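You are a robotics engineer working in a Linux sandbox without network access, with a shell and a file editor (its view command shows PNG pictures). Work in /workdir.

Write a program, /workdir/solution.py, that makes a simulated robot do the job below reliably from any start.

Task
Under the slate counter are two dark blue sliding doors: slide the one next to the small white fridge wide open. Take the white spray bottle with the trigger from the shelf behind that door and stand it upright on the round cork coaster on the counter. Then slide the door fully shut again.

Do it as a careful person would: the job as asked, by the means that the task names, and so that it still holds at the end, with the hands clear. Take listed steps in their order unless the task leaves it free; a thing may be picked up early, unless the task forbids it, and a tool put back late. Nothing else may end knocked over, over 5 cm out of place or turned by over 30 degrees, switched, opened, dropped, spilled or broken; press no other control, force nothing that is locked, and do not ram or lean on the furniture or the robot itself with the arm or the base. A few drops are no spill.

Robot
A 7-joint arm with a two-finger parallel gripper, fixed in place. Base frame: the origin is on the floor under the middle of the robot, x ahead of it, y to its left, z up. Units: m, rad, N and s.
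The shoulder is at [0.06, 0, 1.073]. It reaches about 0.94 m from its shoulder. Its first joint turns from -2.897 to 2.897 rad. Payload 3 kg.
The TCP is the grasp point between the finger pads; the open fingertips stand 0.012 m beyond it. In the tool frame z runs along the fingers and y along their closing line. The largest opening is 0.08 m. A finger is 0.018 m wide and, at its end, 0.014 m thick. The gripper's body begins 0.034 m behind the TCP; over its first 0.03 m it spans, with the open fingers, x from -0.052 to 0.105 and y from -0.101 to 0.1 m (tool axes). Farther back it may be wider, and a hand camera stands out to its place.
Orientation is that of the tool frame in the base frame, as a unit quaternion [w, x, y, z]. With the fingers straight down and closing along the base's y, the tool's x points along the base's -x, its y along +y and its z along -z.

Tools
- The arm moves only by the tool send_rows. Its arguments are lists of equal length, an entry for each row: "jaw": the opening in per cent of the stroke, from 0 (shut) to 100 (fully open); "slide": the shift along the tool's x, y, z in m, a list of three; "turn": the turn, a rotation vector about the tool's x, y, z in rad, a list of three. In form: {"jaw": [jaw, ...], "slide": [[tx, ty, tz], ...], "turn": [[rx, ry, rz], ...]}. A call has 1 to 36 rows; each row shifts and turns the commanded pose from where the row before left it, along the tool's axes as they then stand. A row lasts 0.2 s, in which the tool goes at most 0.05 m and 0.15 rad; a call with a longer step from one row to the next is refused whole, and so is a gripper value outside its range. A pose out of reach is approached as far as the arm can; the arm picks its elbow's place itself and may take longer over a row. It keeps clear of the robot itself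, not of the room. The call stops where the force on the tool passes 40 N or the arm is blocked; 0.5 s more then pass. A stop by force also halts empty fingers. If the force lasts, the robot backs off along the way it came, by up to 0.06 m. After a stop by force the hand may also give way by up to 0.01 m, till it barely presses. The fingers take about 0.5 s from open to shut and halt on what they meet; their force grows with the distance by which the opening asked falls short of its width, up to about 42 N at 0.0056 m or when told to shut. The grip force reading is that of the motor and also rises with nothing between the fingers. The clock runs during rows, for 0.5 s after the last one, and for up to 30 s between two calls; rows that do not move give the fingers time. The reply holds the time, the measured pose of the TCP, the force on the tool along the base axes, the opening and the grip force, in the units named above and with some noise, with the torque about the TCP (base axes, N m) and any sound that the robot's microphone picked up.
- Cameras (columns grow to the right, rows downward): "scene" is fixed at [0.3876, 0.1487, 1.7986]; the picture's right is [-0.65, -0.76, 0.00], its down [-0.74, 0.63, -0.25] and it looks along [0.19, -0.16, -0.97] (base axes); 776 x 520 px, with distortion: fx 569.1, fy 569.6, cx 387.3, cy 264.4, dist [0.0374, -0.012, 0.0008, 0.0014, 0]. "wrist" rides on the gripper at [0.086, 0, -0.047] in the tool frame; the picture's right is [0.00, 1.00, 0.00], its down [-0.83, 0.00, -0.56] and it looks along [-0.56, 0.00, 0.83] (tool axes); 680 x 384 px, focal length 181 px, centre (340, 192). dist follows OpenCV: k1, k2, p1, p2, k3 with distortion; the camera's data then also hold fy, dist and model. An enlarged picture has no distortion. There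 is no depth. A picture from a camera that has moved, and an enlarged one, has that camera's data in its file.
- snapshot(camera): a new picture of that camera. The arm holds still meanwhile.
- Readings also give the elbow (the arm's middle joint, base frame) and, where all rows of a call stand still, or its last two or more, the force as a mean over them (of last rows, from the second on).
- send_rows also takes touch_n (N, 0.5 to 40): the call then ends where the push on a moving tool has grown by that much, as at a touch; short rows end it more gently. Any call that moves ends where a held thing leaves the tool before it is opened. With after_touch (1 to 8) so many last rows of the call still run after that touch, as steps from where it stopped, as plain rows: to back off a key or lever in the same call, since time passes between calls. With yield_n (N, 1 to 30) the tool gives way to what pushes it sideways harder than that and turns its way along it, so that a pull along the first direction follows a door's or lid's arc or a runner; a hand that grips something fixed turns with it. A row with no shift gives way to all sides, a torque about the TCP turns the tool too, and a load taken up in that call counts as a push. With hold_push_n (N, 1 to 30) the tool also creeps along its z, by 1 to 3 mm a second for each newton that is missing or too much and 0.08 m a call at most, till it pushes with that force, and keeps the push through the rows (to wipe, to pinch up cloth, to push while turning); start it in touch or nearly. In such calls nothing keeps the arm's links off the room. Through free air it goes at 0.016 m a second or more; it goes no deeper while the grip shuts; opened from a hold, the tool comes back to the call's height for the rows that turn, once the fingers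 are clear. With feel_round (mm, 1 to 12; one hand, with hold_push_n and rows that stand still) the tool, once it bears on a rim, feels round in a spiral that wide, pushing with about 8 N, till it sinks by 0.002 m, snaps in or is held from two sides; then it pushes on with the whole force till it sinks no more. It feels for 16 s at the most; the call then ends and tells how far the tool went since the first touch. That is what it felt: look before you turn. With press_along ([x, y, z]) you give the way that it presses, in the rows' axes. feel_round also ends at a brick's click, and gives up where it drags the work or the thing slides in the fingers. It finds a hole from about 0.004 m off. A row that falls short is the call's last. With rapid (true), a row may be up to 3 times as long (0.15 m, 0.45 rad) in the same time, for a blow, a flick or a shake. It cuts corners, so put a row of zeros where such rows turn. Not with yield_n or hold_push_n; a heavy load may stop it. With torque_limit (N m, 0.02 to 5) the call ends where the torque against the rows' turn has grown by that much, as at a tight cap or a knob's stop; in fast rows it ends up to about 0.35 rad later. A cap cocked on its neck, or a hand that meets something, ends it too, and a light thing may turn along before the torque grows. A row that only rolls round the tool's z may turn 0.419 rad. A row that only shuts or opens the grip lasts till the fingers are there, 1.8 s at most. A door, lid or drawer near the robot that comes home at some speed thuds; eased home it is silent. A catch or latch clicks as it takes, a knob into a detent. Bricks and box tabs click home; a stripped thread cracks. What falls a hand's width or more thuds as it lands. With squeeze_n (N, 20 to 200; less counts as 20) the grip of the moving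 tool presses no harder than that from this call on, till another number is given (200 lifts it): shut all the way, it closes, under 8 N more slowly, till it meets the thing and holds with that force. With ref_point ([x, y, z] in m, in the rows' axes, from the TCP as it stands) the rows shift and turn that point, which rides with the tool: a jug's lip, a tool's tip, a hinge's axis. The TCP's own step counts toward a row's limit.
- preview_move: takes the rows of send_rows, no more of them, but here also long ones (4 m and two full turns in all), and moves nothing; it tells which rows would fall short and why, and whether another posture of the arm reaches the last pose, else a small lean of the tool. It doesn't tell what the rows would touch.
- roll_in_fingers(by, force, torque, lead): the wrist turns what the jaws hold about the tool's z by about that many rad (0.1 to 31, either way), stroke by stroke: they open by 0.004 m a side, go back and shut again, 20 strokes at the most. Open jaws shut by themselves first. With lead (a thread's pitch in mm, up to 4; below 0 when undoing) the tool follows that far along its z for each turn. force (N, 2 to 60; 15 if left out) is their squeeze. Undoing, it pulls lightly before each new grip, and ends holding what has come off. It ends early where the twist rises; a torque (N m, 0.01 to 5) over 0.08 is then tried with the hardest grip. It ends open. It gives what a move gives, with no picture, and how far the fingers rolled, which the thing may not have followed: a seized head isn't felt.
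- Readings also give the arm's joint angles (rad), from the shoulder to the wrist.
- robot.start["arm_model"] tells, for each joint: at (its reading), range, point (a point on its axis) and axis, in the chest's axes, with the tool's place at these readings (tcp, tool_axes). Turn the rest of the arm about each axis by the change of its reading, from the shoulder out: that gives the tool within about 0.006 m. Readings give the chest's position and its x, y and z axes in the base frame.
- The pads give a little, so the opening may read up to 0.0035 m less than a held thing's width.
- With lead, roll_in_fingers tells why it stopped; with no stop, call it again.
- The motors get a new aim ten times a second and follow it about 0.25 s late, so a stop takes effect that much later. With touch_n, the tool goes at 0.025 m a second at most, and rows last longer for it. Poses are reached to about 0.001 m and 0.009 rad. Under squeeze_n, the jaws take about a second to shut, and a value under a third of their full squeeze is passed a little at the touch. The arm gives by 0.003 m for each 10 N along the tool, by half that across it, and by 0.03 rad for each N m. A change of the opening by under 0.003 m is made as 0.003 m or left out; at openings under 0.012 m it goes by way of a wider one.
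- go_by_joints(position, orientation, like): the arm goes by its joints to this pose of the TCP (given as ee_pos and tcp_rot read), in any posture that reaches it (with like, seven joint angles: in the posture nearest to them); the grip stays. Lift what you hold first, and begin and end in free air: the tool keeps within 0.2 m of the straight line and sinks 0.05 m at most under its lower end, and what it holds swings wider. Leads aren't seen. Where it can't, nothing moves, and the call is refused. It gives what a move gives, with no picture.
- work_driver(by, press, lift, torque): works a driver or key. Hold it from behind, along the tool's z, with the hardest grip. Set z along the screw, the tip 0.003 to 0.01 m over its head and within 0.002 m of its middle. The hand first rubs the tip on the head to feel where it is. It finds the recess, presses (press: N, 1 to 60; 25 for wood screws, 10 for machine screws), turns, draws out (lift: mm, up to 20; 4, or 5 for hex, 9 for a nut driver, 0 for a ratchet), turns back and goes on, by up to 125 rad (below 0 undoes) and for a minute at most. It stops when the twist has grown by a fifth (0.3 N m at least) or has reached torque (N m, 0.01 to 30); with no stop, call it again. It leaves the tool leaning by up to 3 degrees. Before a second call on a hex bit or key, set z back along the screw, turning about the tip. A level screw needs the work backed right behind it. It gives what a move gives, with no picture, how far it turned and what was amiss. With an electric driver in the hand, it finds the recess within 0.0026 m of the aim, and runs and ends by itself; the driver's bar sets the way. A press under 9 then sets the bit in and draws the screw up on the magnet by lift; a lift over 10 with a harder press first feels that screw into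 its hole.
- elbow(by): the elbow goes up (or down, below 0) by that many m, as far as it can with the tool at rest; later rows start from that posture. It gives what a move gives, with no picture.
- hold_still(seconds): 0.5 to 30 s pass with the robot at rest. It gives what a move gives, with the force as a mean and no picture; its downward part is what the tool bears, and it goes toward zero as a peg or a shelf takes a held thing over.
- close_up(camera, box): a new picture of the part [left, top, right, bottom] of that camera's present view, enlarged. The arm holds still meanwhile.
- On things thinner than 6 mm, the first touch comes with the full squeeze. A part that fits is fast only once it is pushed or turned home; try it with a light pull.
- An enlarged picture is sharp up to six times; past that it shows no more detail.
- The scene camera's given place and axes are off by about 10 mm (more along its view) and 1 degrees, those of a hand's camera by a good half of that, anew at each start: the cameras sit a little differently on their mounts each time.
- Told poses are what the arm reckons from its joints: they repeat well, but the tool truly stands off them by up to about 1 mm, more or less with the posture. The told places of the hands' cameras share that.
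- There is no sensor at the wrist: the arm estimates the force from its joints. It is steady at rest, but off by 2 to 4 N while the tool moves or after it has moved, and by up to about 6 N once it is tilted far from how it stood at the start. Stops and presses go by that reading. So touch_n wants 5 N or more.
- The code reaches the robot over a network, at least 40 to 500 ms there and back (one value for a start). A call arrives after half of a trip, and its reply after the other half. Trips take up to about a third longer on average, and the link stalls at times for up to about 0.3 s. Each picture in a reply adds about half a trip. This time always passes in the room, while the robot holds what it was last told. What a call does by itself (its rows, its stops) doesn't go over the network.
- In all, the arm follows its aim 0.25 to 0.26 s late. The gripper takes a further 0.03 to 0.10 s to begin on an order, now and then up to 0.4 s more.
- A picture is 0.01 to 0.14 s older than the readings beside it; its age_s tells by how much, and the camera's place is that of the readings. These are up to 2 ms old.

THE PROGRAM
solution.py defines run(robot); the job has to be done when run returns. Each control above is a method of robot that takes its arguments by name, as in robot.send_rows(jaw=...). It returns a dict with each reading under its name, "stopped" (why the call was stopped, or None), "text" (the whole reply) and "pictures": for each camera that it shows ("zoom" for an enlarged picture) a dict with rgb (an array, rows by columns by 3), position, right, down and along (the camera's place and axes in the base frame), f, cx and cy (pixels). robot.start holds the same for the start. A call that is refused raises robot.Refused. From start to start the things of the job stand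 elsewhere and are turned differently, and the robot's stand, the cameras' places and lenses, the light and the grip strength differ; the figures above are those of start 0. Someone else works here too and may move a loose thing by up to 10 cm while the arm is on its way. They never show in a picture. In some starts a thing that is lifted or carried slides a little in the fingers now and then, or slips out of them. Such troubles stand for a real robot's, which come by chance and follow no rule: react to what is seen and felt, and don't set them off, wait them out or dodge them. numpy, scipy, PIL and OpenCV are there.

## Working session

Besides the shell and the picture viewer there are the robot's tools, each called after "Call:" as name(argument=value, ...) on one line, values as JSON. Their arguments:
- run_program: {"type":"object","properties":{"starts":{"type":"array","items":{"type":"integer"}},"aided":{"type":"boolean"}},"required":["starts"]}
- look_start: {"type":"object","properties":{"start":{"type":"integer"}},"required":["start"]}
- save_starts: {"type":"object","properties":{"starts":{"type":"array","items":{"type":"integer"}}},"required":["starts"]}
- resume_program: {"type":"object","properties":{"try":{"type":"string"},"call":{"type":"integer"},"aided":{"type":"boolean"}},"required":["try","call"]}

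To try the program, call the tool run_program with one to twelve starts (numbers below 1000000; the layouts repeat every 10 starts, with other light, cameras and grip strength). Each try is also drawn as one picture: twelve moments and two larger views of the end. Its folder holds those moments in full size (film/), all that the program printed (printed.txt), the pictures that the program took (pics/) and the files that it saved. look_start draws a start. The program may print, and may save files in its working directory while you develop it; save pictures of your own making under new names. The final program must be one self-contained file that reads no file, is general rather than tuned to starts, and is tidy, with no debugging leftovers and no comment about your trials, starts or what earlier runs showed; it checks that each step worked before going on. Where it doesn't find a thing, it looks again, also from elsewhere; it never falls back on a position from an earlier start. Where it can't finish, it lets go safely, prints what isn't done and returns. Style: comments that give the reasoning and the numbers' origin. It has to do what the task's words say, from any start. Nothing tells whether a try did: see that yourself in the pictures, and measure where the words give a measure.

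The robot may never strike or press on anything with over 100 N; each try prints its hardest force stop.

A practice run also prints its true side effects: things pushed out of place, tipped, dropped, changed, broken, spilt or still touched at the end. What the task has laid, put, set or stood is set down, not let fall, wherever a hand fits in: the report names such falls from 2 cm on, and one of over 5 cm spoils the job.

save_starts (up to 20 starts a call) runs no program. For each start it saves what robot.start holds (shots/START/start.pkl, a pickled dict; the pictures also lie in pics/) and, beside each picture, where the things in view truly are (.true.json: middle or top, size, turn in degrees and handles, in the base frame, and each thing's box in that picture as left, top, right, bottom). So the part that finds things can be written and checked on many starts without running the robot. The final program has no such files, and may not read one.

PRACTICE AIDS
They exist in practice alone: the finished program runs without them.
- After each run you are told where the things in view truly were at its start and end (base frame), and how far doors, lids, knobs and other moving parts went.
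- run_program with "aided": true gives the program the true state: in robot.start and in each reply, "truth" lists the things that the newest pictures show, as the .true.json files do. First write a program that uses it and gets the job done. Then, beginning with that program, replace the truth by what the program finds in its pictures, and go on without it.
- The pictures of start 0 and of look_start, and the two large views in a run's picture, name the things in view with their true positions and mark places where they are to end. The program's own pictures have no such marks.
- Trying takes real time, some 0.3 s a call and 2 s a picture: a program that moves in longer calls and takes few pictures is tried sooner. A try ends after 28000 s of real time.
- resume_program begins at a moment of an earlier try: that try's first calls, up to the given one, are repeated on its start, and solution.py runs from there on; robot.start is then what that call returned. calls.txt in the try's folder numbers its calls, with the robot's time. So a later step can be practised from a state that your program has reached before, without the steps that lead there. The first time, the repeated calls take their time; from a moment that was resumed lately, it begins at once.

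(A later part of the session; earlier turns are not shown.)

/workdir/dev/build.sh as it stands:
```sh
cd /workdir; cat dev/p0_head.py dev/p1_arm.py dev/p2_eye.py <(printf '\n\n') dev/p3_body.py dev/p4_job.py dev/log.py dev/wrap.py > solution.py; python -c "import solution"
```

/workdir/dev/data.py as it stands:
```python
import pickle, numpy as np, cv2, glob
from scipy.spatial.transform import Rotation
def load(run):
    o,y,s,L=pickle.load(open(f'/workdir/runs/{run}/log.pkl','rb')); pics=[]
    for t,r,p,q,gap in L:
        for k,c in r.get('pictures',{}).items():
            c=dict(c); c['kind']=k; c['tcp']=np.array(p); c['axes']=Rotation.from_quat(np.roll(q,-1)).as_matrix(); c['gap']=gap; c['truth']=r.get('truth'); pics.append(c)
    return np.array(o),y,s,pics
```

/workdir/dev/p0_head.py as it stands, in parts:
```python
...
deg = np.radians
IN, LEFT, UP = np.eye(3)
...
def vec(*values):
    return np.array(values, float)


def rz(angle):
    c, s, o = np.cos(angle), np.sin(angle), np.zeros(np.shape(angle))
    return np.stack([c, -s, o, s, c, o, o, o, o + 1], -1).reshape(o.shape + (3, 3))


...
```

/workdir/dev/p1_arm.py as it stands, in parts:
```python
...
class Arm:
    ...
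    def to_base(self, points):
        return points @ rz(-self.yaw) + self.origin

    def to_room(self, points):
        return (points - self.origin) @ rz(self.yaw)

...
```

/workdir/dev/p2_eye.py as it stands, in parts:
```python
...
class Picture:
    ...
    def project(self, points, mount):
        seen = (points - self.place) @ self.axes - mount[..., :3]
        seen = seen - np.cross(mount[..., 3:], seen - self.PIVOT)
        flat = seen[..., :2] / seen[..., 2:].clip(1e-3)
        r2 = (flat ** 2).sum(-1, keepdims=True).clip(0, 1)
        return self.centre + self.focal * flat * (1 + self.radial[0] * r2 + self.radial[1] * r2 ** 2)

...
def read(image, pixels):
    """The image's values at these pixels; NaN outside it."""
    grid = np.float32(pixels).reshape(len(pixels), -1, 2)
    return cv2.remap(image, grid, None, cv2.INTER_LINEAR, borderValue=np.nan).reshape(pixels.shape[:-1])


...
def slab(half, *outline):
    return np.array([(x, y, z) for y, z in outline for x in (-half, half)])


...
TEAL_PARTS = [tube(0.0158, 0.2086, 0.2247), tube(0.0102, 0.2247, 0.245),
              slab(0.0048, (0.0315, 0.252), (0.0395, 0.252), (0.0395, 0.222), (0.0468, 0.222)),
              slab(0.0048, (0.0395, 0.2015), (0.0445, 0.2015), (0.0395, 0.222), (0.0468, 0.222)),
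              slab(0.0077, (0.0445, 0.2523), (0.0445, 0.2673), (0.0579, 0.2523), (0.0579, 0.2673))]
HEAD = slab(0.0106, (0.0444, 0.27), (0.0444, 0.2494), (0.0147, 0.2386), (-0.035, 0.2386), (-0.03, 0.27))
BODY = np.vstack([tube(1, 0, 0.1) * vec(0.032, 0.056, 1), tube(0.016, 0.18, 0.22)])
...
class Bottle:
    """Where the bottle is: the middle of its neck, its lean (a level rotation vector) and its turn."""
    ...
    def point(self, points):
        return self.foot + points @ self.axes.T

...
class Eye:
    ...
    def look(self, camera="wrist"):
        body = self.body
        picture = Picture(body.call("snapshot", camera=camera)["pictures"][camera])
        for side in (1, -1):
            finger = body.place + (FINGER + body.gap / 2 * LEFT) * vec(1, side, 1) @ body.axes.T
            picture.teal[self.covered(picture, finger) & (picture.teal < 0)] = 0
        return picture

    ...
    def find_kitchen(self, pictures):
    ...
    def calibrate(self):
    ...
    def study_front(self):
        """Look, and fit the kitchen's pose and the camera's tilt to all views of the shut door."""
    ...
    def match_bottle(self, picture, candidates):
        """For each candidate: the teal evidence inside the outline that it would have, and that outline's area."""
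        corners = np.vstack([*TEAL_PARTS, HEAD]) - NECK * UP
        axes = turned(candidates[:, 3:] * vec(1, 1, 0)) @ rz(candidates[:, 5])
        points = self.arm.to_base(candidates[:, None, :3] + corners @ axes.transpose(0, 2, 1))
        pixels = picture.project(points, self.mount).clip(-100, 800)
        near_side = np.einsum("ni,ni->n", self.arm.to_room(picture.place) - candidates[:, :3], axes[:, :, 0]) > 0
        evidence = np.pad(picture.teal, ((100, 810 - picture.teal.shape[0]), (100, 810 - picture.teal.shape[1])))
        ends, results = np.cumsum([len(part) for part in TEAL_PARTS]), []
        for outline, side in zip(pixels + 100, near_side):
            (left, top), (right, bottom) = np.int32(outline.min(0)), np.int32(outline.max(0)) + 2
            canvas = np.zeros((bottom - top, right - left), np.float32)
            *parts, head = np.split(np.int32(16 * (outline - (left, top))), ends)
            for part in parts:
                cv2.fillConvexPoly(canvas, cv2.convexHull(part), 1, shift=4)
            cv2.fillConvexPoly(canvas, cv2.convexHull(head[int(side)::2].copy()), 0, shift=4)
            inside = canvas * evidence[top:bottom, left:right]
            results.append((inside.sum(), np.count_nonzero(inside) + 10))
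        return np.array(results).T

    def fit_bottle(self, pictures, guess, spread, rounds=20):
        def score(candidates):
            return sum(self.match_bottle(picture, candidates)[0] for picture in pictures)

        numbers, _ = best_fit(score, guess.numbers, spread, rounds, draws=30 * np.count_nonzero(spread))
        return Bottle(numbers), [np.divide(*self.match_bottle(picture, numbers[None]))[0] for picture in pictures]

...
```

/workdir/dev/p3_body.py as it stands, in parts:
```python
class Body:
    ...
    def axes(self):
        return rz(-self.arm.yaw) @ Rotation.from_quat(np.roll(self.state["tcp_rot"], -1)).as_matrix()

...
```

```bash
cd /workdir; sed 's/ q \[[^]]*\]//' runs/013_start0/trace.txt | cut -c1-175 | sed -n '28,135p'
```

```text
27 send_ro 42.4 [-0.0073  0.5398  0.6149] F [-2.3 -5.8  2.3] gap 0.022 cl 0.071 sl 0.41 {}  
28 send_ro 44.1 [-0.0473  0.54    0.6152] F [-2.1 -5.5  1.8] gap 0.022 cl 0.112 sl 0.44 {}  
29 snapshot
        BOTTLE [0.1976 0.1184 0.575 ] yaw -0.1 tilt 0 [0.44, 0.71] rel [ 0.2449 -0.4217 -0.0402]
30 go_by_j 45.7 [-0.0688  0.497   0.6118] F [-0.9 -4.5  0. ] gap 0.022 cl 0.111 sl 0.51 off 0.02  
31 go_by_j 46.9 [-0.0614  0.4266  0.6154] F [-3.6 -2.7  1.4] gap 0.022 cl 0.095 sl 0.52 off 0.02  
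32 go_by_j 48.1 [-0.0304  0.3     0.63  ] F [-2.5 -3.7  1.4] gap 0.022 cl 0.132 sl 0.50 off 0.02  
33 snapshot
34 go_by_j 49.7 [-0.0303  0.1396  0.63  ] F [-2.7 -5.   1.9] gap 0.022 cl 0.127 sl 0.26 off 0.02  
35 snapshot
   survey [np.float64(0.8138991623188797), np.float64(0.7331812771883878)] [0.1972 0.115  0.6297 0.     0.     0.0159]
36 send_ro 54.1 [-0.03  0.14  0.63] F [-2.2 -6.1  1.2] gap 0.0458 cl 0.127 sl 0.27 {}  
37 go_by_j 55.3 [0.0198 0.1628 0.6294] F [-2.3 -5.2  2.4] gap 0.0458 cl 0.107 sl 0.36 off 0.02  
38 snapshot
   approach [np.float64(0.8255157470703125), np.float64(0.709800590903072), np.float64(0.8300303236346378)] [ 0.1974  0.1142  0.6294  0.      0.     -0.0512]
39 go_by_j 56.9 [0.0459 0.1553 0.6296] F [-2.8 -3.5  2.2] gap 0.0458 cl 0.093 sl 0.34 off 0.02  
40 go_by_j 57.9 [0.0725 0.1481 0.6298] F [-3.4 -4.9  0.7] gap 0.0458 cl 0.080 sl 0.32 off 0.02  
41 snapshot
   approach [np.float64(0.8200526360326406), np.float64(0.7161096108926309), np.float64(0.890968403440805)] [ 0.1972  0.1146  0.6295  0.      0.     -0.0434]
42 go_by_j 59.7 [0.0986 0.1418 0.6295] F [-2.7 -6.   1.2] gap 0.0458 cl 0.068 sl 0.29 off 0.02  
43 go_by_j 60.8 [0.1246 0.1347 0.6299] F [-4.8 -5.8  2.3] gap 0.0458 cl 0.056 sl 0.26 off 0.02  
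44 snapshot
   approach [np.float64(0.7920491722683066), np.float64(0.7385607450826682), np.float64(0.9107725496600911)] [0.1979 0.1149 0.6295 0.     0.     0.0079]
45 go_by_j 62.5 [0.151  0.1272 0.6301] F [-4.  -6.4  1.7] gap 0.0458 cl 0.045 sl 0.21 off 0.04  
46 snapshot
   approach [np.float64(0.7720092075892857), np.float64(0.7209037184580266), np.float64(0.9243869470902922)] [0.1982 0.1148 0.6291 0.     0.     0.0007]
47 send_ro 64.5 [0.1607 0.1246 0.6282] F [-2.8 -5.2  1.7] gap 0.0458 cl 0.042 sl 0.19 {'touch_n': 8}  
48 send_ro 66.8 [0.1965 0.1158 0.6301] F [-4.5 -4.4  2.1] gap 0.0458 cl 0.026 sl 0.11 {'touch_n': 8}  
49 send_ro 68.4 [0.1964 0.1158 0.63  ] F [-4.5 -4.5  2.1] gap 0.0301 cl 0.026 sl 0.11 {}  
50 send_ro 69.7 [0.1953 0.1158 0.64  ] F [-1.8 -4.3  0.8] gap 0.029 cl 0.019 sl 0.16 {}  
        BOTTLE [0.1996 0.1174 0.577 ] yaw -5.1 tilt 2 [0.441, 0.713] rel [ 0.0043  0.0016 -0.063 ]
51 snapshot
   held 0.7281143970055891 [ 0.1977  0.1157  0.6303 -0.007  -0.0156 -0.085 ] [ 0.0023 -0.     -0.0097]
52 go_by_j 71.6 [0.1745 0.1211 0.6498] F [-3.6 -6.6 -8. ] gap 0.029 cl 0.021 sl 0.24 off 0.04  
        BOTTLE [0.1786 0.1224 0.587 ] yaw -5.1 tilt 2 [0.45, 0.723] rel [ 0.0041  0.0013 -0.0628]
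53 go_by_j 72.7 [0.1563 0.1261 0.659 ] F [-3.7 -6.4 -4.9] gap 0.029 cl 0.029 sl 0.28 off 0.02  
        BOTTLE [0.1597 0.1274 0.596 ] yaw -5.1 tilt 2 [0.459, 0.732] rel [ 0.0034  0.0013 -0.063 ]
54 go_by_j 74.7 [0.1011 0.1405 0.6602] F [-1.8 -4.4 -6. ] gap 0.029 cl 0.067 sl 0.34 off 0.01  
        BOTTLE [0.1047 0.1425 0.597 ] yaw -5.1 tilt 2 [0.461, 0.733] rel [ 0.0036  0.002  -0.0632]
55 go_by_j 76.8 [0.0203 0.1617 0.6597] F [-2.6 -5.4 -5.1] gap 0.029 cl 0.112 sl 0.41 off 0.02  
        BOTTLE [0.0237 0.1636 0.596 ] yaw -5.1 tilt 2 [0.46, 0.732] rel [ 0.0034  0.0019 -0.0637]
56 snapshot
   held 0.8061674525618857 [ 0.0211  0.1613  0.6496  0.0014 -0.0095 -0.0778] [ 0.0008 -0.0004 -0.0101]
57 snapshot
   coaster scene 0.95519817 [0.086 0.242 0.916]
58 go_by_j 80.0 [-0.0914  0.2577  0.6954] F [-1.5 -5.7 -6.2] gap 0.029 cl 0.121 sl 0.66 off 0.02  
        BOTTLE [-0.0862  0.2557  0.632 ] yaw -36.1 tilt 5 [0.494, 0.77] rel [ 0.0052 -0.002  -0.0634]
59 go_by_j 81.7 [-0.173   0.342   0.8473] F [-3.6 -5.9 -6.7] gap 0.029 cl 0.101 sl 0.92 off 0.03  
        BOTTLE [-0.1691  0.3378  0.784 ] yaw -66.1 tilt 5 [0.646, 0.921] rel [ 0.0039 -0.0042 -0.0633]
60 go_by_j 83.0 [-0.1822  0.3811  0.9729] F [-3.1 -7.3 -4.5] gap 0.029 cl 0.100 sl 0.95 off 0.01  
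        BOTTLE [-0.1801  0.3768  0.909 ] yaw -73.1 tilt 5 [0.771, 1.047] rel [ 0.0021 -0.0043 -0.0639]
61 go_by_j 84.5 [-0.1316  0.4993  1.1623] F [-3.4 -4.7 -6.4] gap 0.029 cl 0.081 sl 1.04 off 0.03  
        BOTTLE [-0.1269  0.4967  1.098 ] yaw -49.1 tilt 5 [0.961, 1.236] rel [ 0.0047 -0.0026 -0.0643]
62 go_by_j 86.9 [0.0494 0.541  1.1853] F [-1.1 -5.7 -5.8] gap 0.0287 cl 0.131 sl 0.93 off 0.05  
        BOTTLE [0.0521 0.5425 1.121 ] yaw -21.1 tilt 4 [0.984, 1.259] rel [ 0.0027  0.0015 -0.0643]
63 snapshot
   held 0.778877597269096 [ 0.0447  0.5414  1.176  -0.0375 -0.0122 -0.3791] [-0.0048  0.0004 -0.0093]
   coaster wrist 0.8006893 [0.096 0.244 0.916]
64 go_by_j 90.7 [0.1006 0.243  1.1737] F [-2.1 -5.9 -5. ] gap 0.0287 cl 0.149 sl 0.88 off 0.05  
        BOTTLE [0.1038 0.2455 1.11  ] yaw -37.1 tilt 3 [0.973, 1.247] rel [ 0.0032  0.0025 -0.0637]
65 snapshot
        BOTTLE [0.1028 0.2465 1.11  ] yaw -37.1 tilt 3 [0.973, 1.247] rel [ 0.0022  0.0035 -0.0637]
   held 0.7761527000977411 [ 0.0952  0.2447  1.165  -0.0108  0.0051 -0.6575] [-0.0054  0.0018 -0.0087]
   coaster hover 3.2286117e-16 [0.07  0.246 0.916]
66 send_ro 94.7 [0.1017 0.2414 1.1348] F [-1.8 -5.7 -6.1] gap 0.0287 cl 0.148 sl 0.84 {'touch_n': 8}  
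        BOTTLE [0.1048 0.2445 1.071 ] yaw -37.1 tilt 3 [0.934, 1.208] rel [ 0.0031  0.0031 -0.0638]
67 snapshot
   held 0.7797783386902697 [ 0.0971  0.2427  1.1255 -0.0037 -0.0006 -0.6515] [-0.0046  0.0013 -0.0093]
68 send_ro 96.5 [0.1003 0.2433 1.1263] F [-3.9 -4.5 -6.4] gap 0.0287 cl 0.148 sl 0.83 {'touch_n': 8}  
        BOTTLE [0.1038 0.2475 1.063 ] yaw -37.1 tilt 3 [0.925, 1.2] rel [ 0.0035  0.0042 -0.0633]
69 send_ro 99.0 [0.1005 0.243  1.1162] F [-2.8 -3.5 -3.6] gap 0.0287 cl 0.148 sl 0.82 {'touch_n': 6} stopped in row 9: the force on the tool changed by as much as was asked; t
        BOTTLE [0.1038 0.2465 1.052 ] yaw -37.1 tilt 3 [0.915, 1.19] rel [ 0.0033  0.0035 -0.0642]
70 snapshot
   held 0.7723278466577309 [ 0.0962  0.2445  1.1068  0.0033  0.0023 -0.6446] [-0.0042  0.0015 -0.0094]
71 send_ro 101.5 [0.1    0.2422 1.1153] F [-2.  -3.7 -3.6] gap 0.0367 cl 0.148 sl 0.83 {}  
        BOTTLE [0.1048 0.2485 1.052 ] yaw -36.1 tilt 2 [0.915, 1.188] rel [ 0.0048  0.0063 -0.0633]
72 send_ro 103.1 [0.1006 0.2431 1.1035] F [-0.6 -3.2  3.5] gap 0.0371 cl 0.138 sl 0.82 {'touch_n': 8}  
        BOTTLE [0.1068 0.2465 1.051 ] yaw -36.1 tilt 1 [0.915, 1.188] rel [ 0.0062  0.0034 -0.0525]
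73 send_ro 104.8 [0.1003 0.2431 1.1036] F [-1.6 -4.5  2.8] gap 0.0651 cl 0.137 sl 0.82 {}  
        BOTTLE [0.1088 0.2475 1.051 ] yaw -36.1 tilt 0 [0.916, 1.186] rel [ 0.0085  0.0044 -0.0526]
74 send_ro 106.6 [0.0575 0.2851 1.1041] F [-3.5 -6.1  2.5] gap 0.0651 cl 0.140 sl 0.89 {}  
75 go_by_j 108.1 [0.0406 0.3019 1.1144] F [-3.1 -5.6  2.7] gap 0.0651 cl 0.134 sl 0.85 off 0.07  
76 go_by_j 109.3 [-0.0001  0.3417  1.1146] F [-2.3 -4.4  1.5] gap 0.0651 cl 0.126 sl 0.79 off 0.07  
77 go_by_j 110.3 [-0.0198  0.362   1.1148] F [-3.6 -4.6  3.4] gap 0.0651 cl 0.121 sl 0.77 off 0.08  
78 go_by_j 112.5 [-0.0157  0.3661  1.126 ] F [-2.6 -6.1  0.2] gap 0.0651 cl 0.153 sl 0.61 off 0.03  
79 go_by_j 114.3 [-0.0716  0.2734  1.1055] F [-3.1 -1.7  1.7] gap 0.0651 cl 0.114 sl 0.33 off 0.01  
80 snapshot
81 go_by_j 116.2 [-0.0589  0.3159  1.1053] F [-2.2 -5.1  1.3] gap 0.0651 cl 0.121 sl 0.49 off 0.00  
82 snapshot
   survey [np.float64(0.6983904570603419), np.float64(0.7084789227341752)] [ 0.1118  0.2442  1.1037  0.      0.     -0.638 ]
   coaster under 0.31533602 [0.096 0.246 0.916] [0.1118 0.2442 0.9147]
83 send_ro 119.1 [-0.0587  0.3156  1.1054] F [-2.4 -5.2  1.4] gap 0.0241 cl 0.121 sl 0.49 {}  
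84 go_by_j 121.8 [-0.0518  0.6054  0.9989] F [-0.4 -3.4  0. ] gap 0.0241 cl 0.149 sl 1.04 off 0.01  
85 go_by_j 123.1 [-0.109   0.7194  0.9414] F [-0.1 -2.3  0.1] gap 0.0241 cl 0.138 sl 1.19 off 0.02  
86 go_by_j 124.3 [-0.133   0.7492  0.8748] F [-0.  -3.3 -0.4] gap 0.0241 cl 0.134 sl 1.02 off 0.02  
87 go_by_j 125.6 [-0.119   0.7027  0.7498] F [-2.1 -2.3  0.1] gap 0.0241 cl 0.141 sl 0.72 off 0.01  
88 go_by_j 127.4 [-0.0602  0.5398  0.615 ] F [-0.8 -5.7  1.3] gap 0.0241 cl 0.082 sl 0.27 off 0.01  
89 snapshot
90 send_ro 129.3 [-0.0406  0.5393  0.6148] F [-2.4 -5.9  1. ] gap 0.0241 cl 0.089 sl 0.25 {'touch_n': 8}  
91 snapshot
92 send_ro 131.6 [-0.0067  0.5407  0.615 ] F [-1.9 -5.4  0.8] gap 0.0241 cl 0.075 sl 0.21 {'touch_n': 8}  
93 send_ro 133.3 [-0.0072  0.5392  0.6148] F [-3.8 -7.9  1.3] gap 0.0119 cl 0.076 sl 0.22 {}  
94 go_by_j 134.2 [-0.0072  0.5392  0.6148] F [-3.7 -5.5  1.4] gap 0.0119 cl 0.077 sl 0.25 off 0.01  
95 send_ro 135.9 [-0.007   0.4731  0.6147] F [-2.   2.8  0.5] gap 0.0119 cl 0.077 sl 0.26 {}  
96 go_by_j 136.9 [-0.007   0.4731  0.6147] F [-3.5 -5.5  0.5] gap 0.0119 cl 0.076 sl 0.30 off 0.00  
97 send_ro 138.6 [-0.0072  0.4071  0.6148] F [-1.8  3.9  0.2] gap 0.0119 cl 0.091 sl 0.29 {}  
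98 go_by_j 139.6 [-0.0072  0.4071  0.6148] F [-1.1 -3.8  1. ] gap 0.0119 cl 0.090 sl 0.34 off 0.00  
99 send_ro 141.2 [-0.0074  0.3415  0.6148] F [-3.   5.1  0.6] gap 0.0119 cl 0.132 sl 0.31 {}  
```

View /workdir/runs/013_start13/film.png

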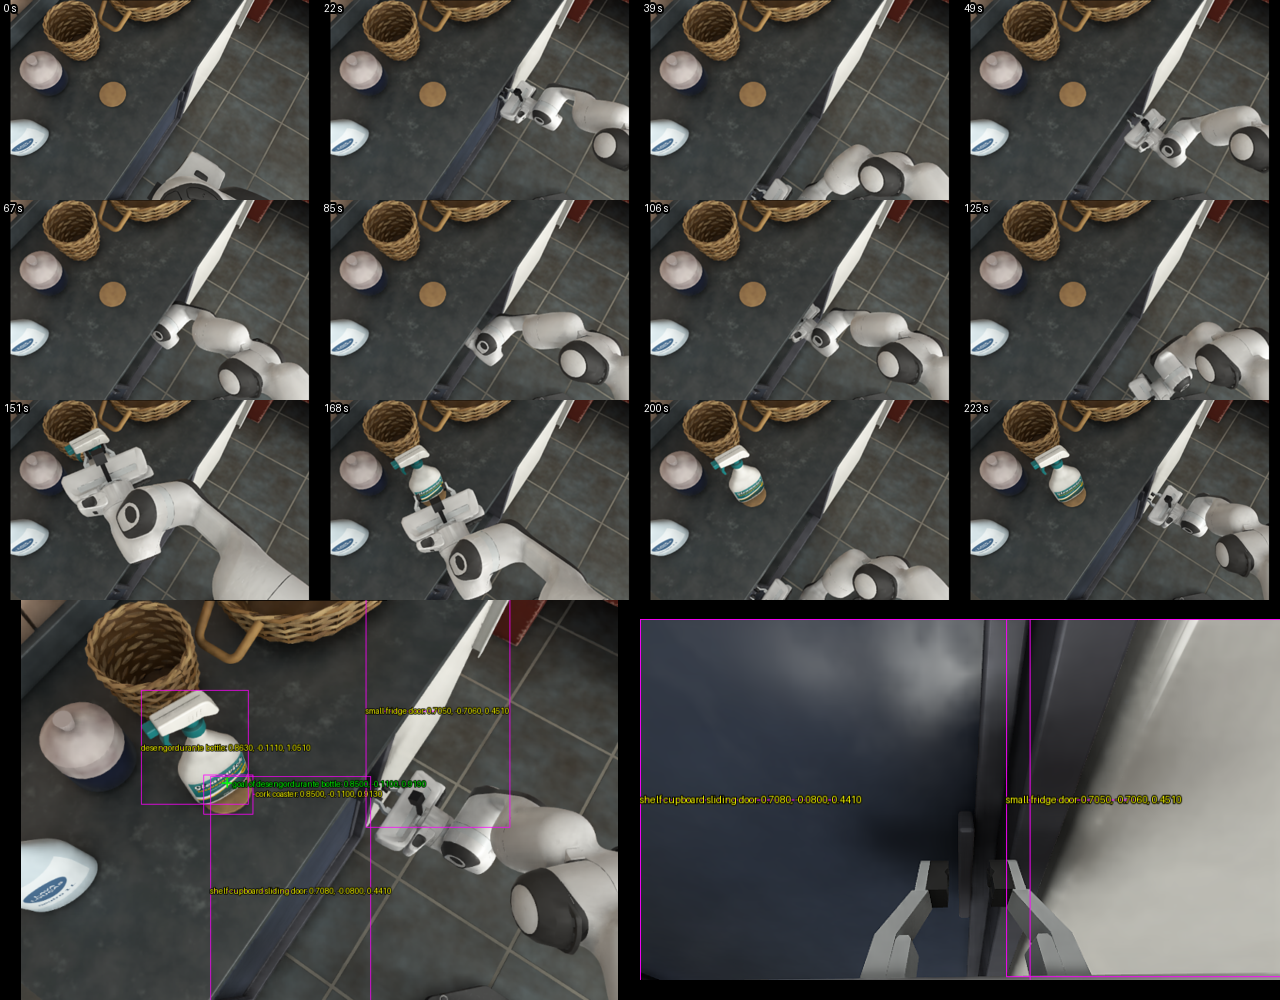

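```bash
cd /workdir; cat > dev/lib2.py <<'EOF'
import sys,time,glob,os,pickle,json; sys.path.insert(0,'/workdir/dev')
import data,kin
for f in ('p0_head','p1_arm','p2_eye'): exec(open(f'/workdir/dev/{f}.py').read())
np.set_printoptions(precision=1,suppress=True,linewidth=200)
class B:
    def __init__(s,start): s.arm=Arm(start)
    def set(s,w): s.w=w
    place=property(lambda s:s.arm.to_room(s.w['tcp'])); axes=property(lambda s:rz(-s.arm.yaw)@s.w['axes']); gap=property(lambda s:s.w['gap'])
    pose=property(lambda s:(s.place,s.axes))
    def call(s,name,**k): return {'pictures':{'zoom':s.w,'wrist':s.w,'scene':s.w}}
def thing(w,n):
    for t in w['truth'] or []:
        if n in t['name']: return t
def setup(r):
    o,y,s,P=data.load(r); b=B(s); e=Eye(b); a=b.arm
    f=f'/workdir/runs/{r}/cal.pkl'
    if not os.path.exists(f):
        e.find_kitchen([Picture(p) for p in s['pictures'].values()])
        b.set([p for p in P if p['kind']=='zoom'][0]); e.calibrate()
        for w in [p for p in P if p['kind']=='wrist'][:3]: b.set(w); e.study_front()
        pickle.dump((a.yaw,a.origin,e.mount),open(f,'wb'))
    a.yaw,a.origin,e.mount=pickle.load(open(f,'rb'))
    return s,P,b,e,a
def overlay(e,w,bts,g=0.7):
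    p=Picture(w); im=cv2.resize((255*(w['rgb']/255.)**g).astype(np.uint8)[:,:,::-1].copy(),None,fx=1.5,fy=1.5)
    for bt,c in zip(bts,[(0,0,255),(0,255,255),(255,0,0)]):
        for part in [*TEAL_PARTS,HEAD]:
            cv2.polylines(im,[cv2.convexHull(np.int32(16*(1.5*(p.project(e.arm.to_base(bt.point(part)),e.mount)+.5)-.5)))],True,c,1,cv2.LINE_AA,4)
    return im
EOF
cat > dev/an24.py <<'EOF'
exec(open('/workdir/dev/lib2.py').read())
ims=[]
for r in ('013_start0','013_start13','013_start22','013_start5'):
    s,P,b,e,a=setup(r); W=[p for p in P if p['kind']=='wrist']
    H=[i for i,w in enumerate(W) if 0.026<w['gap']<0.0315]
    w=W[H[-1]]; b.set(w); t=thing(w,'desen'); fin=a.to_room(np.array(thing(W[H[-1]+1],'desen')['centre']))
    turn=deg(t['yaw']+90)-a.yaw; fin=fin-rz(turn)@vec(0,.0025,0)
    g=Bottle([*b.place-0.009*UP,0,0,turn]); pic=e.look()
    bt,q=e.fit_bottle([pic],g,[.002,.002,.004,.06,.06,.06],rounds=40)
    R=np.array([b.axes[:,2],b.axes[:,1],UP]).T
    # truth: through the foot's last place and the centre
    c=a.to_room(np.array(t['centre']))-rz(turn)@vec(0,.0025,0); foot=fin*vec(1,1,0)+0.917*UP; ax=(c-foot)/np.linalg.norm(c-foot)
    tb=Bottle([*(c+0.054*ax),-ax[1],ax[0],turn])
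    print(r,np.round(q,2),'fit neck',(bt.neck-b.place)@R*1e3,'foot',(bt.foot-b.place)@R*1e3,'| true neck',(tb.neck-b.place)@R*1e3,'foot',(tb.foot-b.place)@R*1e3,t['tilt'],'%.1f'%np.degrees(tb.lean),'mount',e.mount*1e3)
    ims.append(overlay(e,w,[bt]))
cv2.imwrite('dev/m.png',np.vstack([np.hstack(ims[:2]),np.hstack(ims[2:])]))
EOF
python dev/an24.py
```

```text
013_start0 [0.8] fit neck [-4.6  2.4 -9.4] foot [ -13.5    9.4 -198.4] | true neck [ -1.4  -0.3 -10.2] foot [  -5.5    0.9 -199.1] 3 2.2 mount [ 1.  -2.8  1.6 -8.4 -2.  -1.7]
013_start13 [0.8] fit neck [ 1.7  1.3 -9.6] foot [  -6.8    3.1 -198.6] | true neck [  3.4   1.3 -10.5] foot [   3.2   -0.1 -199.3] 2 2.6 mount [-4.9 -3.4  1.6  0.7  5.8  7.1]
013_start22 [0.7] fit neck [ -4.1   0.7 -10.5] foot [ -16.2    4.3 -199.5] | true neck [ -3.6  -0.5 -10.4] foot [  -6.     0.5 -199.1] 3 3.0 mount [-0.  -0.8  1.5  1.8 -4.7  1.4]
013_start5 [0.9] fit neck [ 3.8 -0.3 -7.4] foot [ -13.7    6.6 -196.4] | true neck [ 5.2  0.1 -8. ] foot [  -5.1    2.3 -196.9] 2 2.2 mount [ 3.9 -3.1  1.5  9.6  0.4  0.5]
```

View /workdir/dev/m.png

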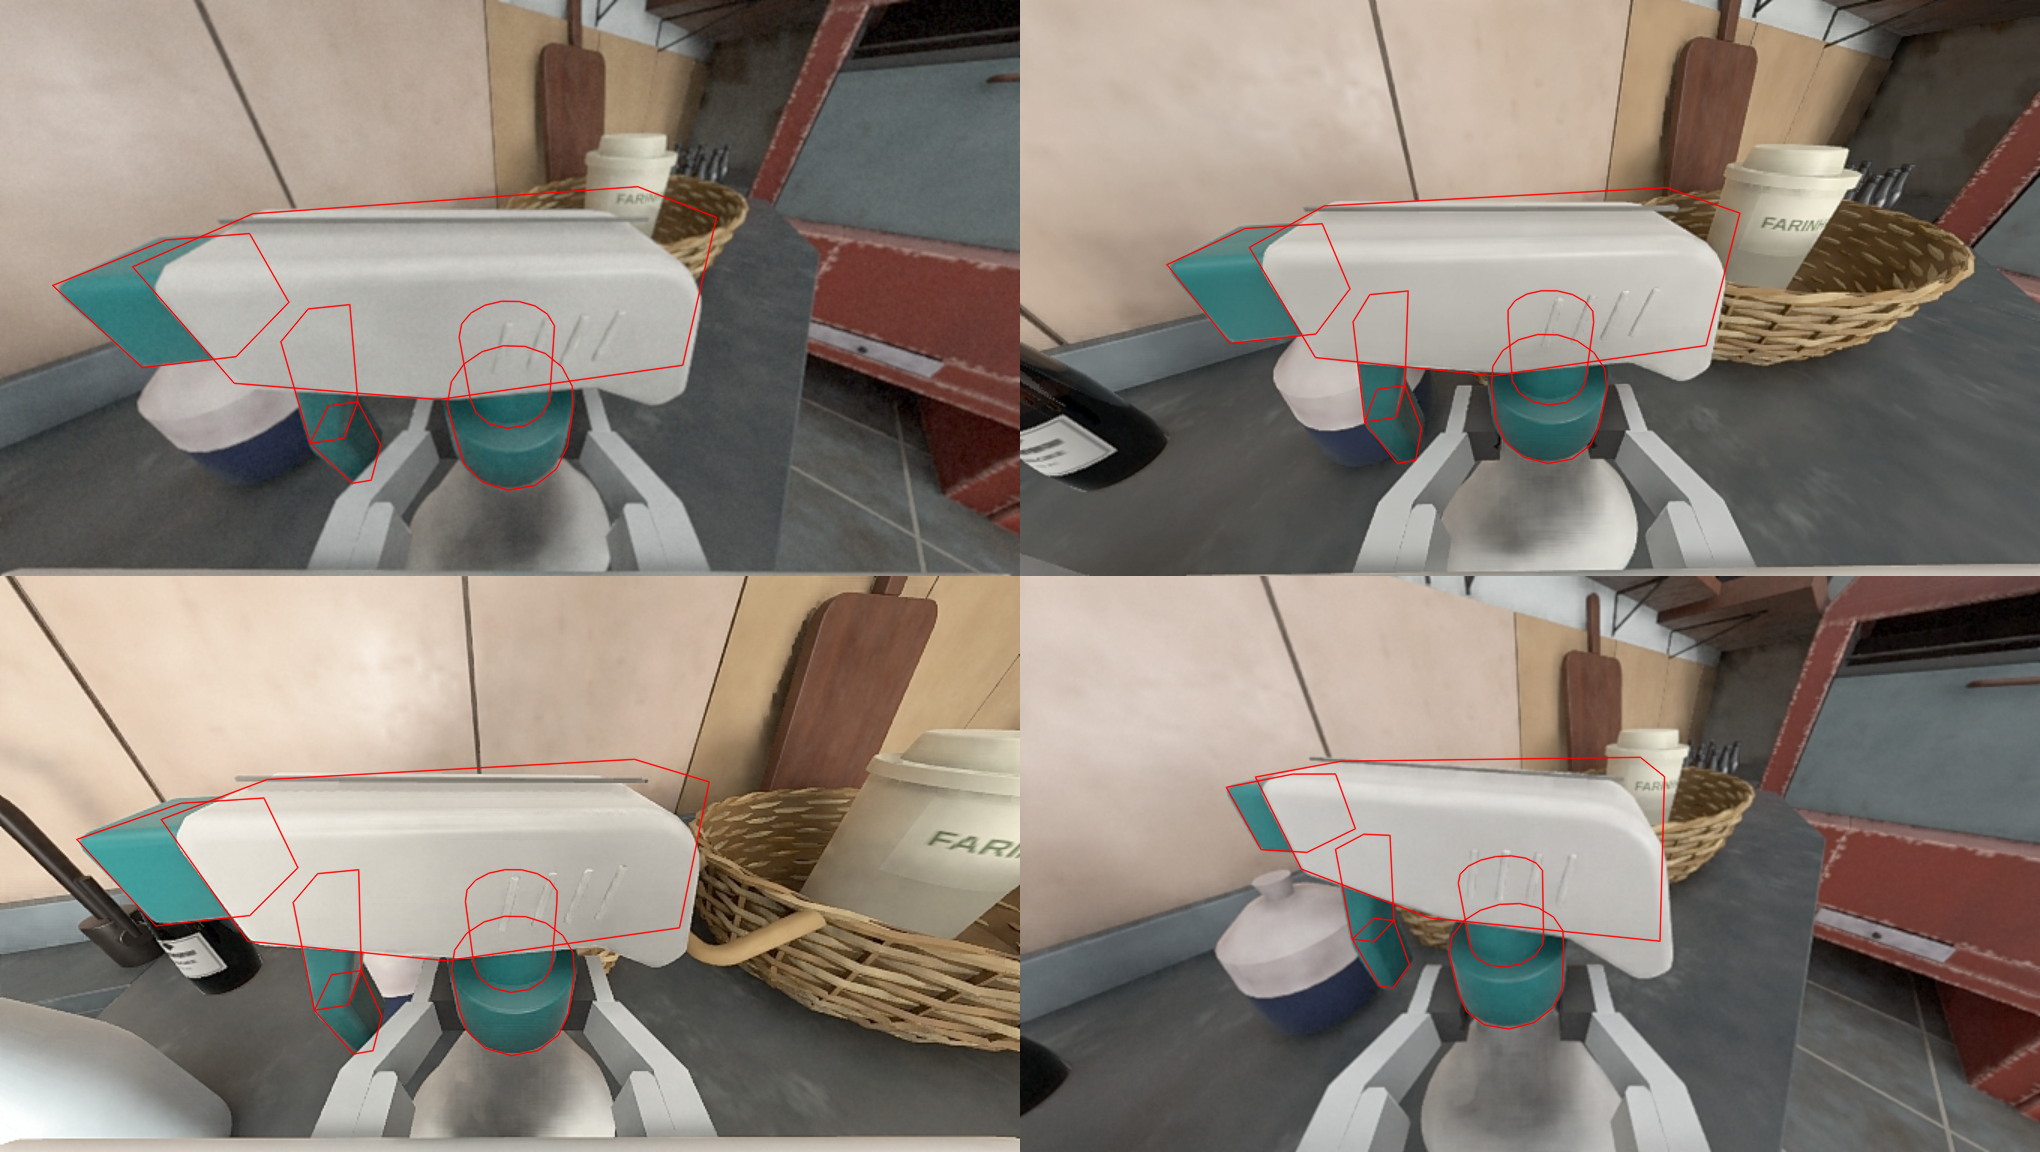

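```bash
cd /workdir; python - <<'EOF'
s=open('dev/p2_eye.py').read()
s=s.replace('''            cv2.fillConvexPoly(canvas, cv2.convexHull(head[int(side)::2].copy()), 0, shift=4)
''','''            for face in (head[int(side)::2], head[:4]):
                cv2.fillConvexPoly(canvas, cv2.convexHull(face.copy()), 0, shift=4)
''')
s=s.replace("HEAD = slab(0.0106, (0.0444, 0.27), (0.0444, 0.2494), (0.0147, 0.2386), (-0.035, 0.2386), (-0.03, 0.27))","HEAD = slab(0.0106, (-0.03, 0.269), (0.0444, 0.269), (0.0444, 0.2494), (0.0147, 0.2386), (-0.035, 0.2386))")
open('dev/p2_eye.py','w').write(s)
EOF
cat > dev/an25.py <<'EOF'
exec(open('/workdir/dev/lib2.py').read())
def cases():
    out=[]
    for r in sorted(os.path.basename(r) for r in glob.glob('/workdir/runs/01[1234]_*')):
        s,P,b,e,a=setup(r); W=[p for p in P if p['kind']=='wrist']
        H=[i for i,w in enumerate(W) if 0.026<w['gap']<0.0315 and thing(w,'desen') and a.to_room(w['tcp'])[0]>0.05]
        if not H or W[H[-1]]['tcp'][2]<1 or not thing(W[H[-1]+1],'desen') or thing(W[H[-1]+1],'desen')['tilt']>0: continue
        for k in (H[0],H[-1]):
            w=W[k]; b.set(w); t=thing(w,'desen'); turn=deg(t['yaw']+90)-a.yaw
            c=a.to_room(np.array(t['centre']))-rz(turn)@vec(0,.0025,0)
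            if k==H[-1]:
                foot=(a.to_room(np.array(thing(W[k+1],'desen')['centre']))-rz(turn)@vec(0,.0025,0))*vec(1,1,0)+0.917*UP; ax=(c-foot)/np.linalg.norm(c-foot)
            elif t['tilt']==0: ax=UP
            else: continue
            R=np.array([b.axes[:,2]*[1,1,0],b.axes[:,1],UP]).T
            out.append((r,e,e.look(),Bottle([*(c+0.054*ax),-ax[1],ax[0],turn]),R,b.place,t['tilt'],w))
    return out
if __name__=='__main__':
  E=[]
  for r,e,pic,tb,R,pl,tilt,w in cases():
    bt,q=e.fit_bottle([pic],tb,[.002,.002,.002,.04,.04,.04])
    E.append(np.r_[(bt.neck-tb.neck)@R*1e3,(bt.foot-tb.foot)@R*1e3])
    print(r,'%.2f'%q[0],'z %.0f'%((tb.neck-pl)[2]*1e3),E[-1],'true foot',((tb.foot-pl)@R*1e3)[:2],tilt,'%.1f'%np.degrees(tb.lean))
  print(np.mean(E,0),np.std(E,0))
EOF
python dev/an25.py
```

```text
011_start0 0.86 z 2 [-0.5 -0.2 -1.1 -5.2 -0.2 -1. ] true foot [0.3 0.5] 0 0.0
011_start0 0.91 z -11 [-0.8 -0.1 -0.2 -4.5  3.3 -0.3] true foot [ 0.3 -1.3] 2 1.3
011_start3 0.86 z 2 [-0.  -0.3 -0.1 -4.9 -1.3 -0. ] true foot [0.5 0.5] 0 0.0
011_start3 0.90 z 1 [-1.1  1.5  1.3 -9.1  8.3  0.7] true foot [16.8 -1.1] 5 5.4
012_start10 0.92 z 2 [-1.1  0.9  0.1 -7.2  1.6  0.2] true foot [ 0.  -0.7] 0 0.0
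012_start10 0.95 z -2 [-2.4 -0.8  1.  -6.1  6.6  1. ] true foot [ -8.3 -10.9] 3 4.7
012_start16 0.77 z 1 [ 1.8  0.2 -1.  -2.4 -0.6 -0.9] true foot [-0.2 -0.8] 0 0.0
012_start16 0.79 z 0 [-0.1  0.3 -0.3 -4.3  2.  -0.5] true foot [12.5  0.5] 5 3.9
012_start2 0.85 z 2 [ 0.4 -0.   0.  -1.5 -1.1  0.1] true foot [-0.1 -0.6] 0 0.0
012_start2 0.86 z 1 [ 0.1  1.  -0.2 -3.4  1.4 -0.2] true foot [ 1.3 -3.6] 1 1.3
012_start4 0.79 z 1 [-0.6 -0.1  0.1 -5.4  0.5  0.1] true foot [-0.4  0.5] 0 0.0
012_start4 0.84 z -1 [-3.6  3.   0.9 -7.1  9.   0.6] true foot [14. -3.] 6 4.4
012_start6 0.65 z 1 [ 1.8 -0.7 -0.3  2.5 -2.5 -0.3] true foot [-0.1  0.3] 0 0.0
012_start6 0.88 z 1 [-0.6  1.4  0.5 -6.5  5.1  0.5] true foot [2.1 0.2] 1 1.0
012_start7 0.86 z 1 [-0.3  0.3 -0.5 -3.4 -0.2 -0.5] true foot [-0.2  0.3] 0 0.0
012_start7 0.81 z -2 [-4.  -2.3 -0.5 -1.4 13.3 -1. ] true foot [ 3.1 -9. ] 3 4.0
012_start8 0.58 z 2 [  5.6  -6.5  -3.2  11.9 -18.4  -2.8] true foot [-0.3 -0.8] 0 0.0
012_start8 0.80 z 2 [-0.6  1.  -0.3 -6.   2.3 -0.2] true foot [-0.6 -0.4] 0 0.0
012_start9 0.79 z 2 [-0.2  1.6  0.4 -6.7  7.2  0.6] true foot [ 0.1 -0.2] 0 0.0
012_start9 0.76 z 1 [ 0.4  1.9  1.2 -1.6  4.   1.2] true foot [ 3.3 -1.5] 1 1.0
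013_start0 0.91 z -10 [-2.1  1.5 -0.1 -2.5  3.1 -0.1] true foot [3.  0.9] 3 2.2
013_start13 0.86 z -10 [-0.9 -0.2  0.7 -6.6  2.1  0.5] true foot [11.8 -0.1] 2 2.6
013_start22 0.80 z -1 [ 1.1 -0.4  0.  -2.3 -2.4  0.1] true foot [ 1.  -0.6] 0 0.0
013_start22 0.80 z -10 [ 1.   0.2 -0.6 -4.4 -0.2 -0.8] true foot [6.5 0.5] 3 3.0
013_start5 0.92 z -8 [-1.  -0.6  0.4 -7.1  3.8  0.2] true foot [11.8  2.3] 2 2.2
[-0.3  0.1 -0.1 -3.8  1.9 -0.1] [1.8 1.7 0.9 4.1 5.6 0.8]
```

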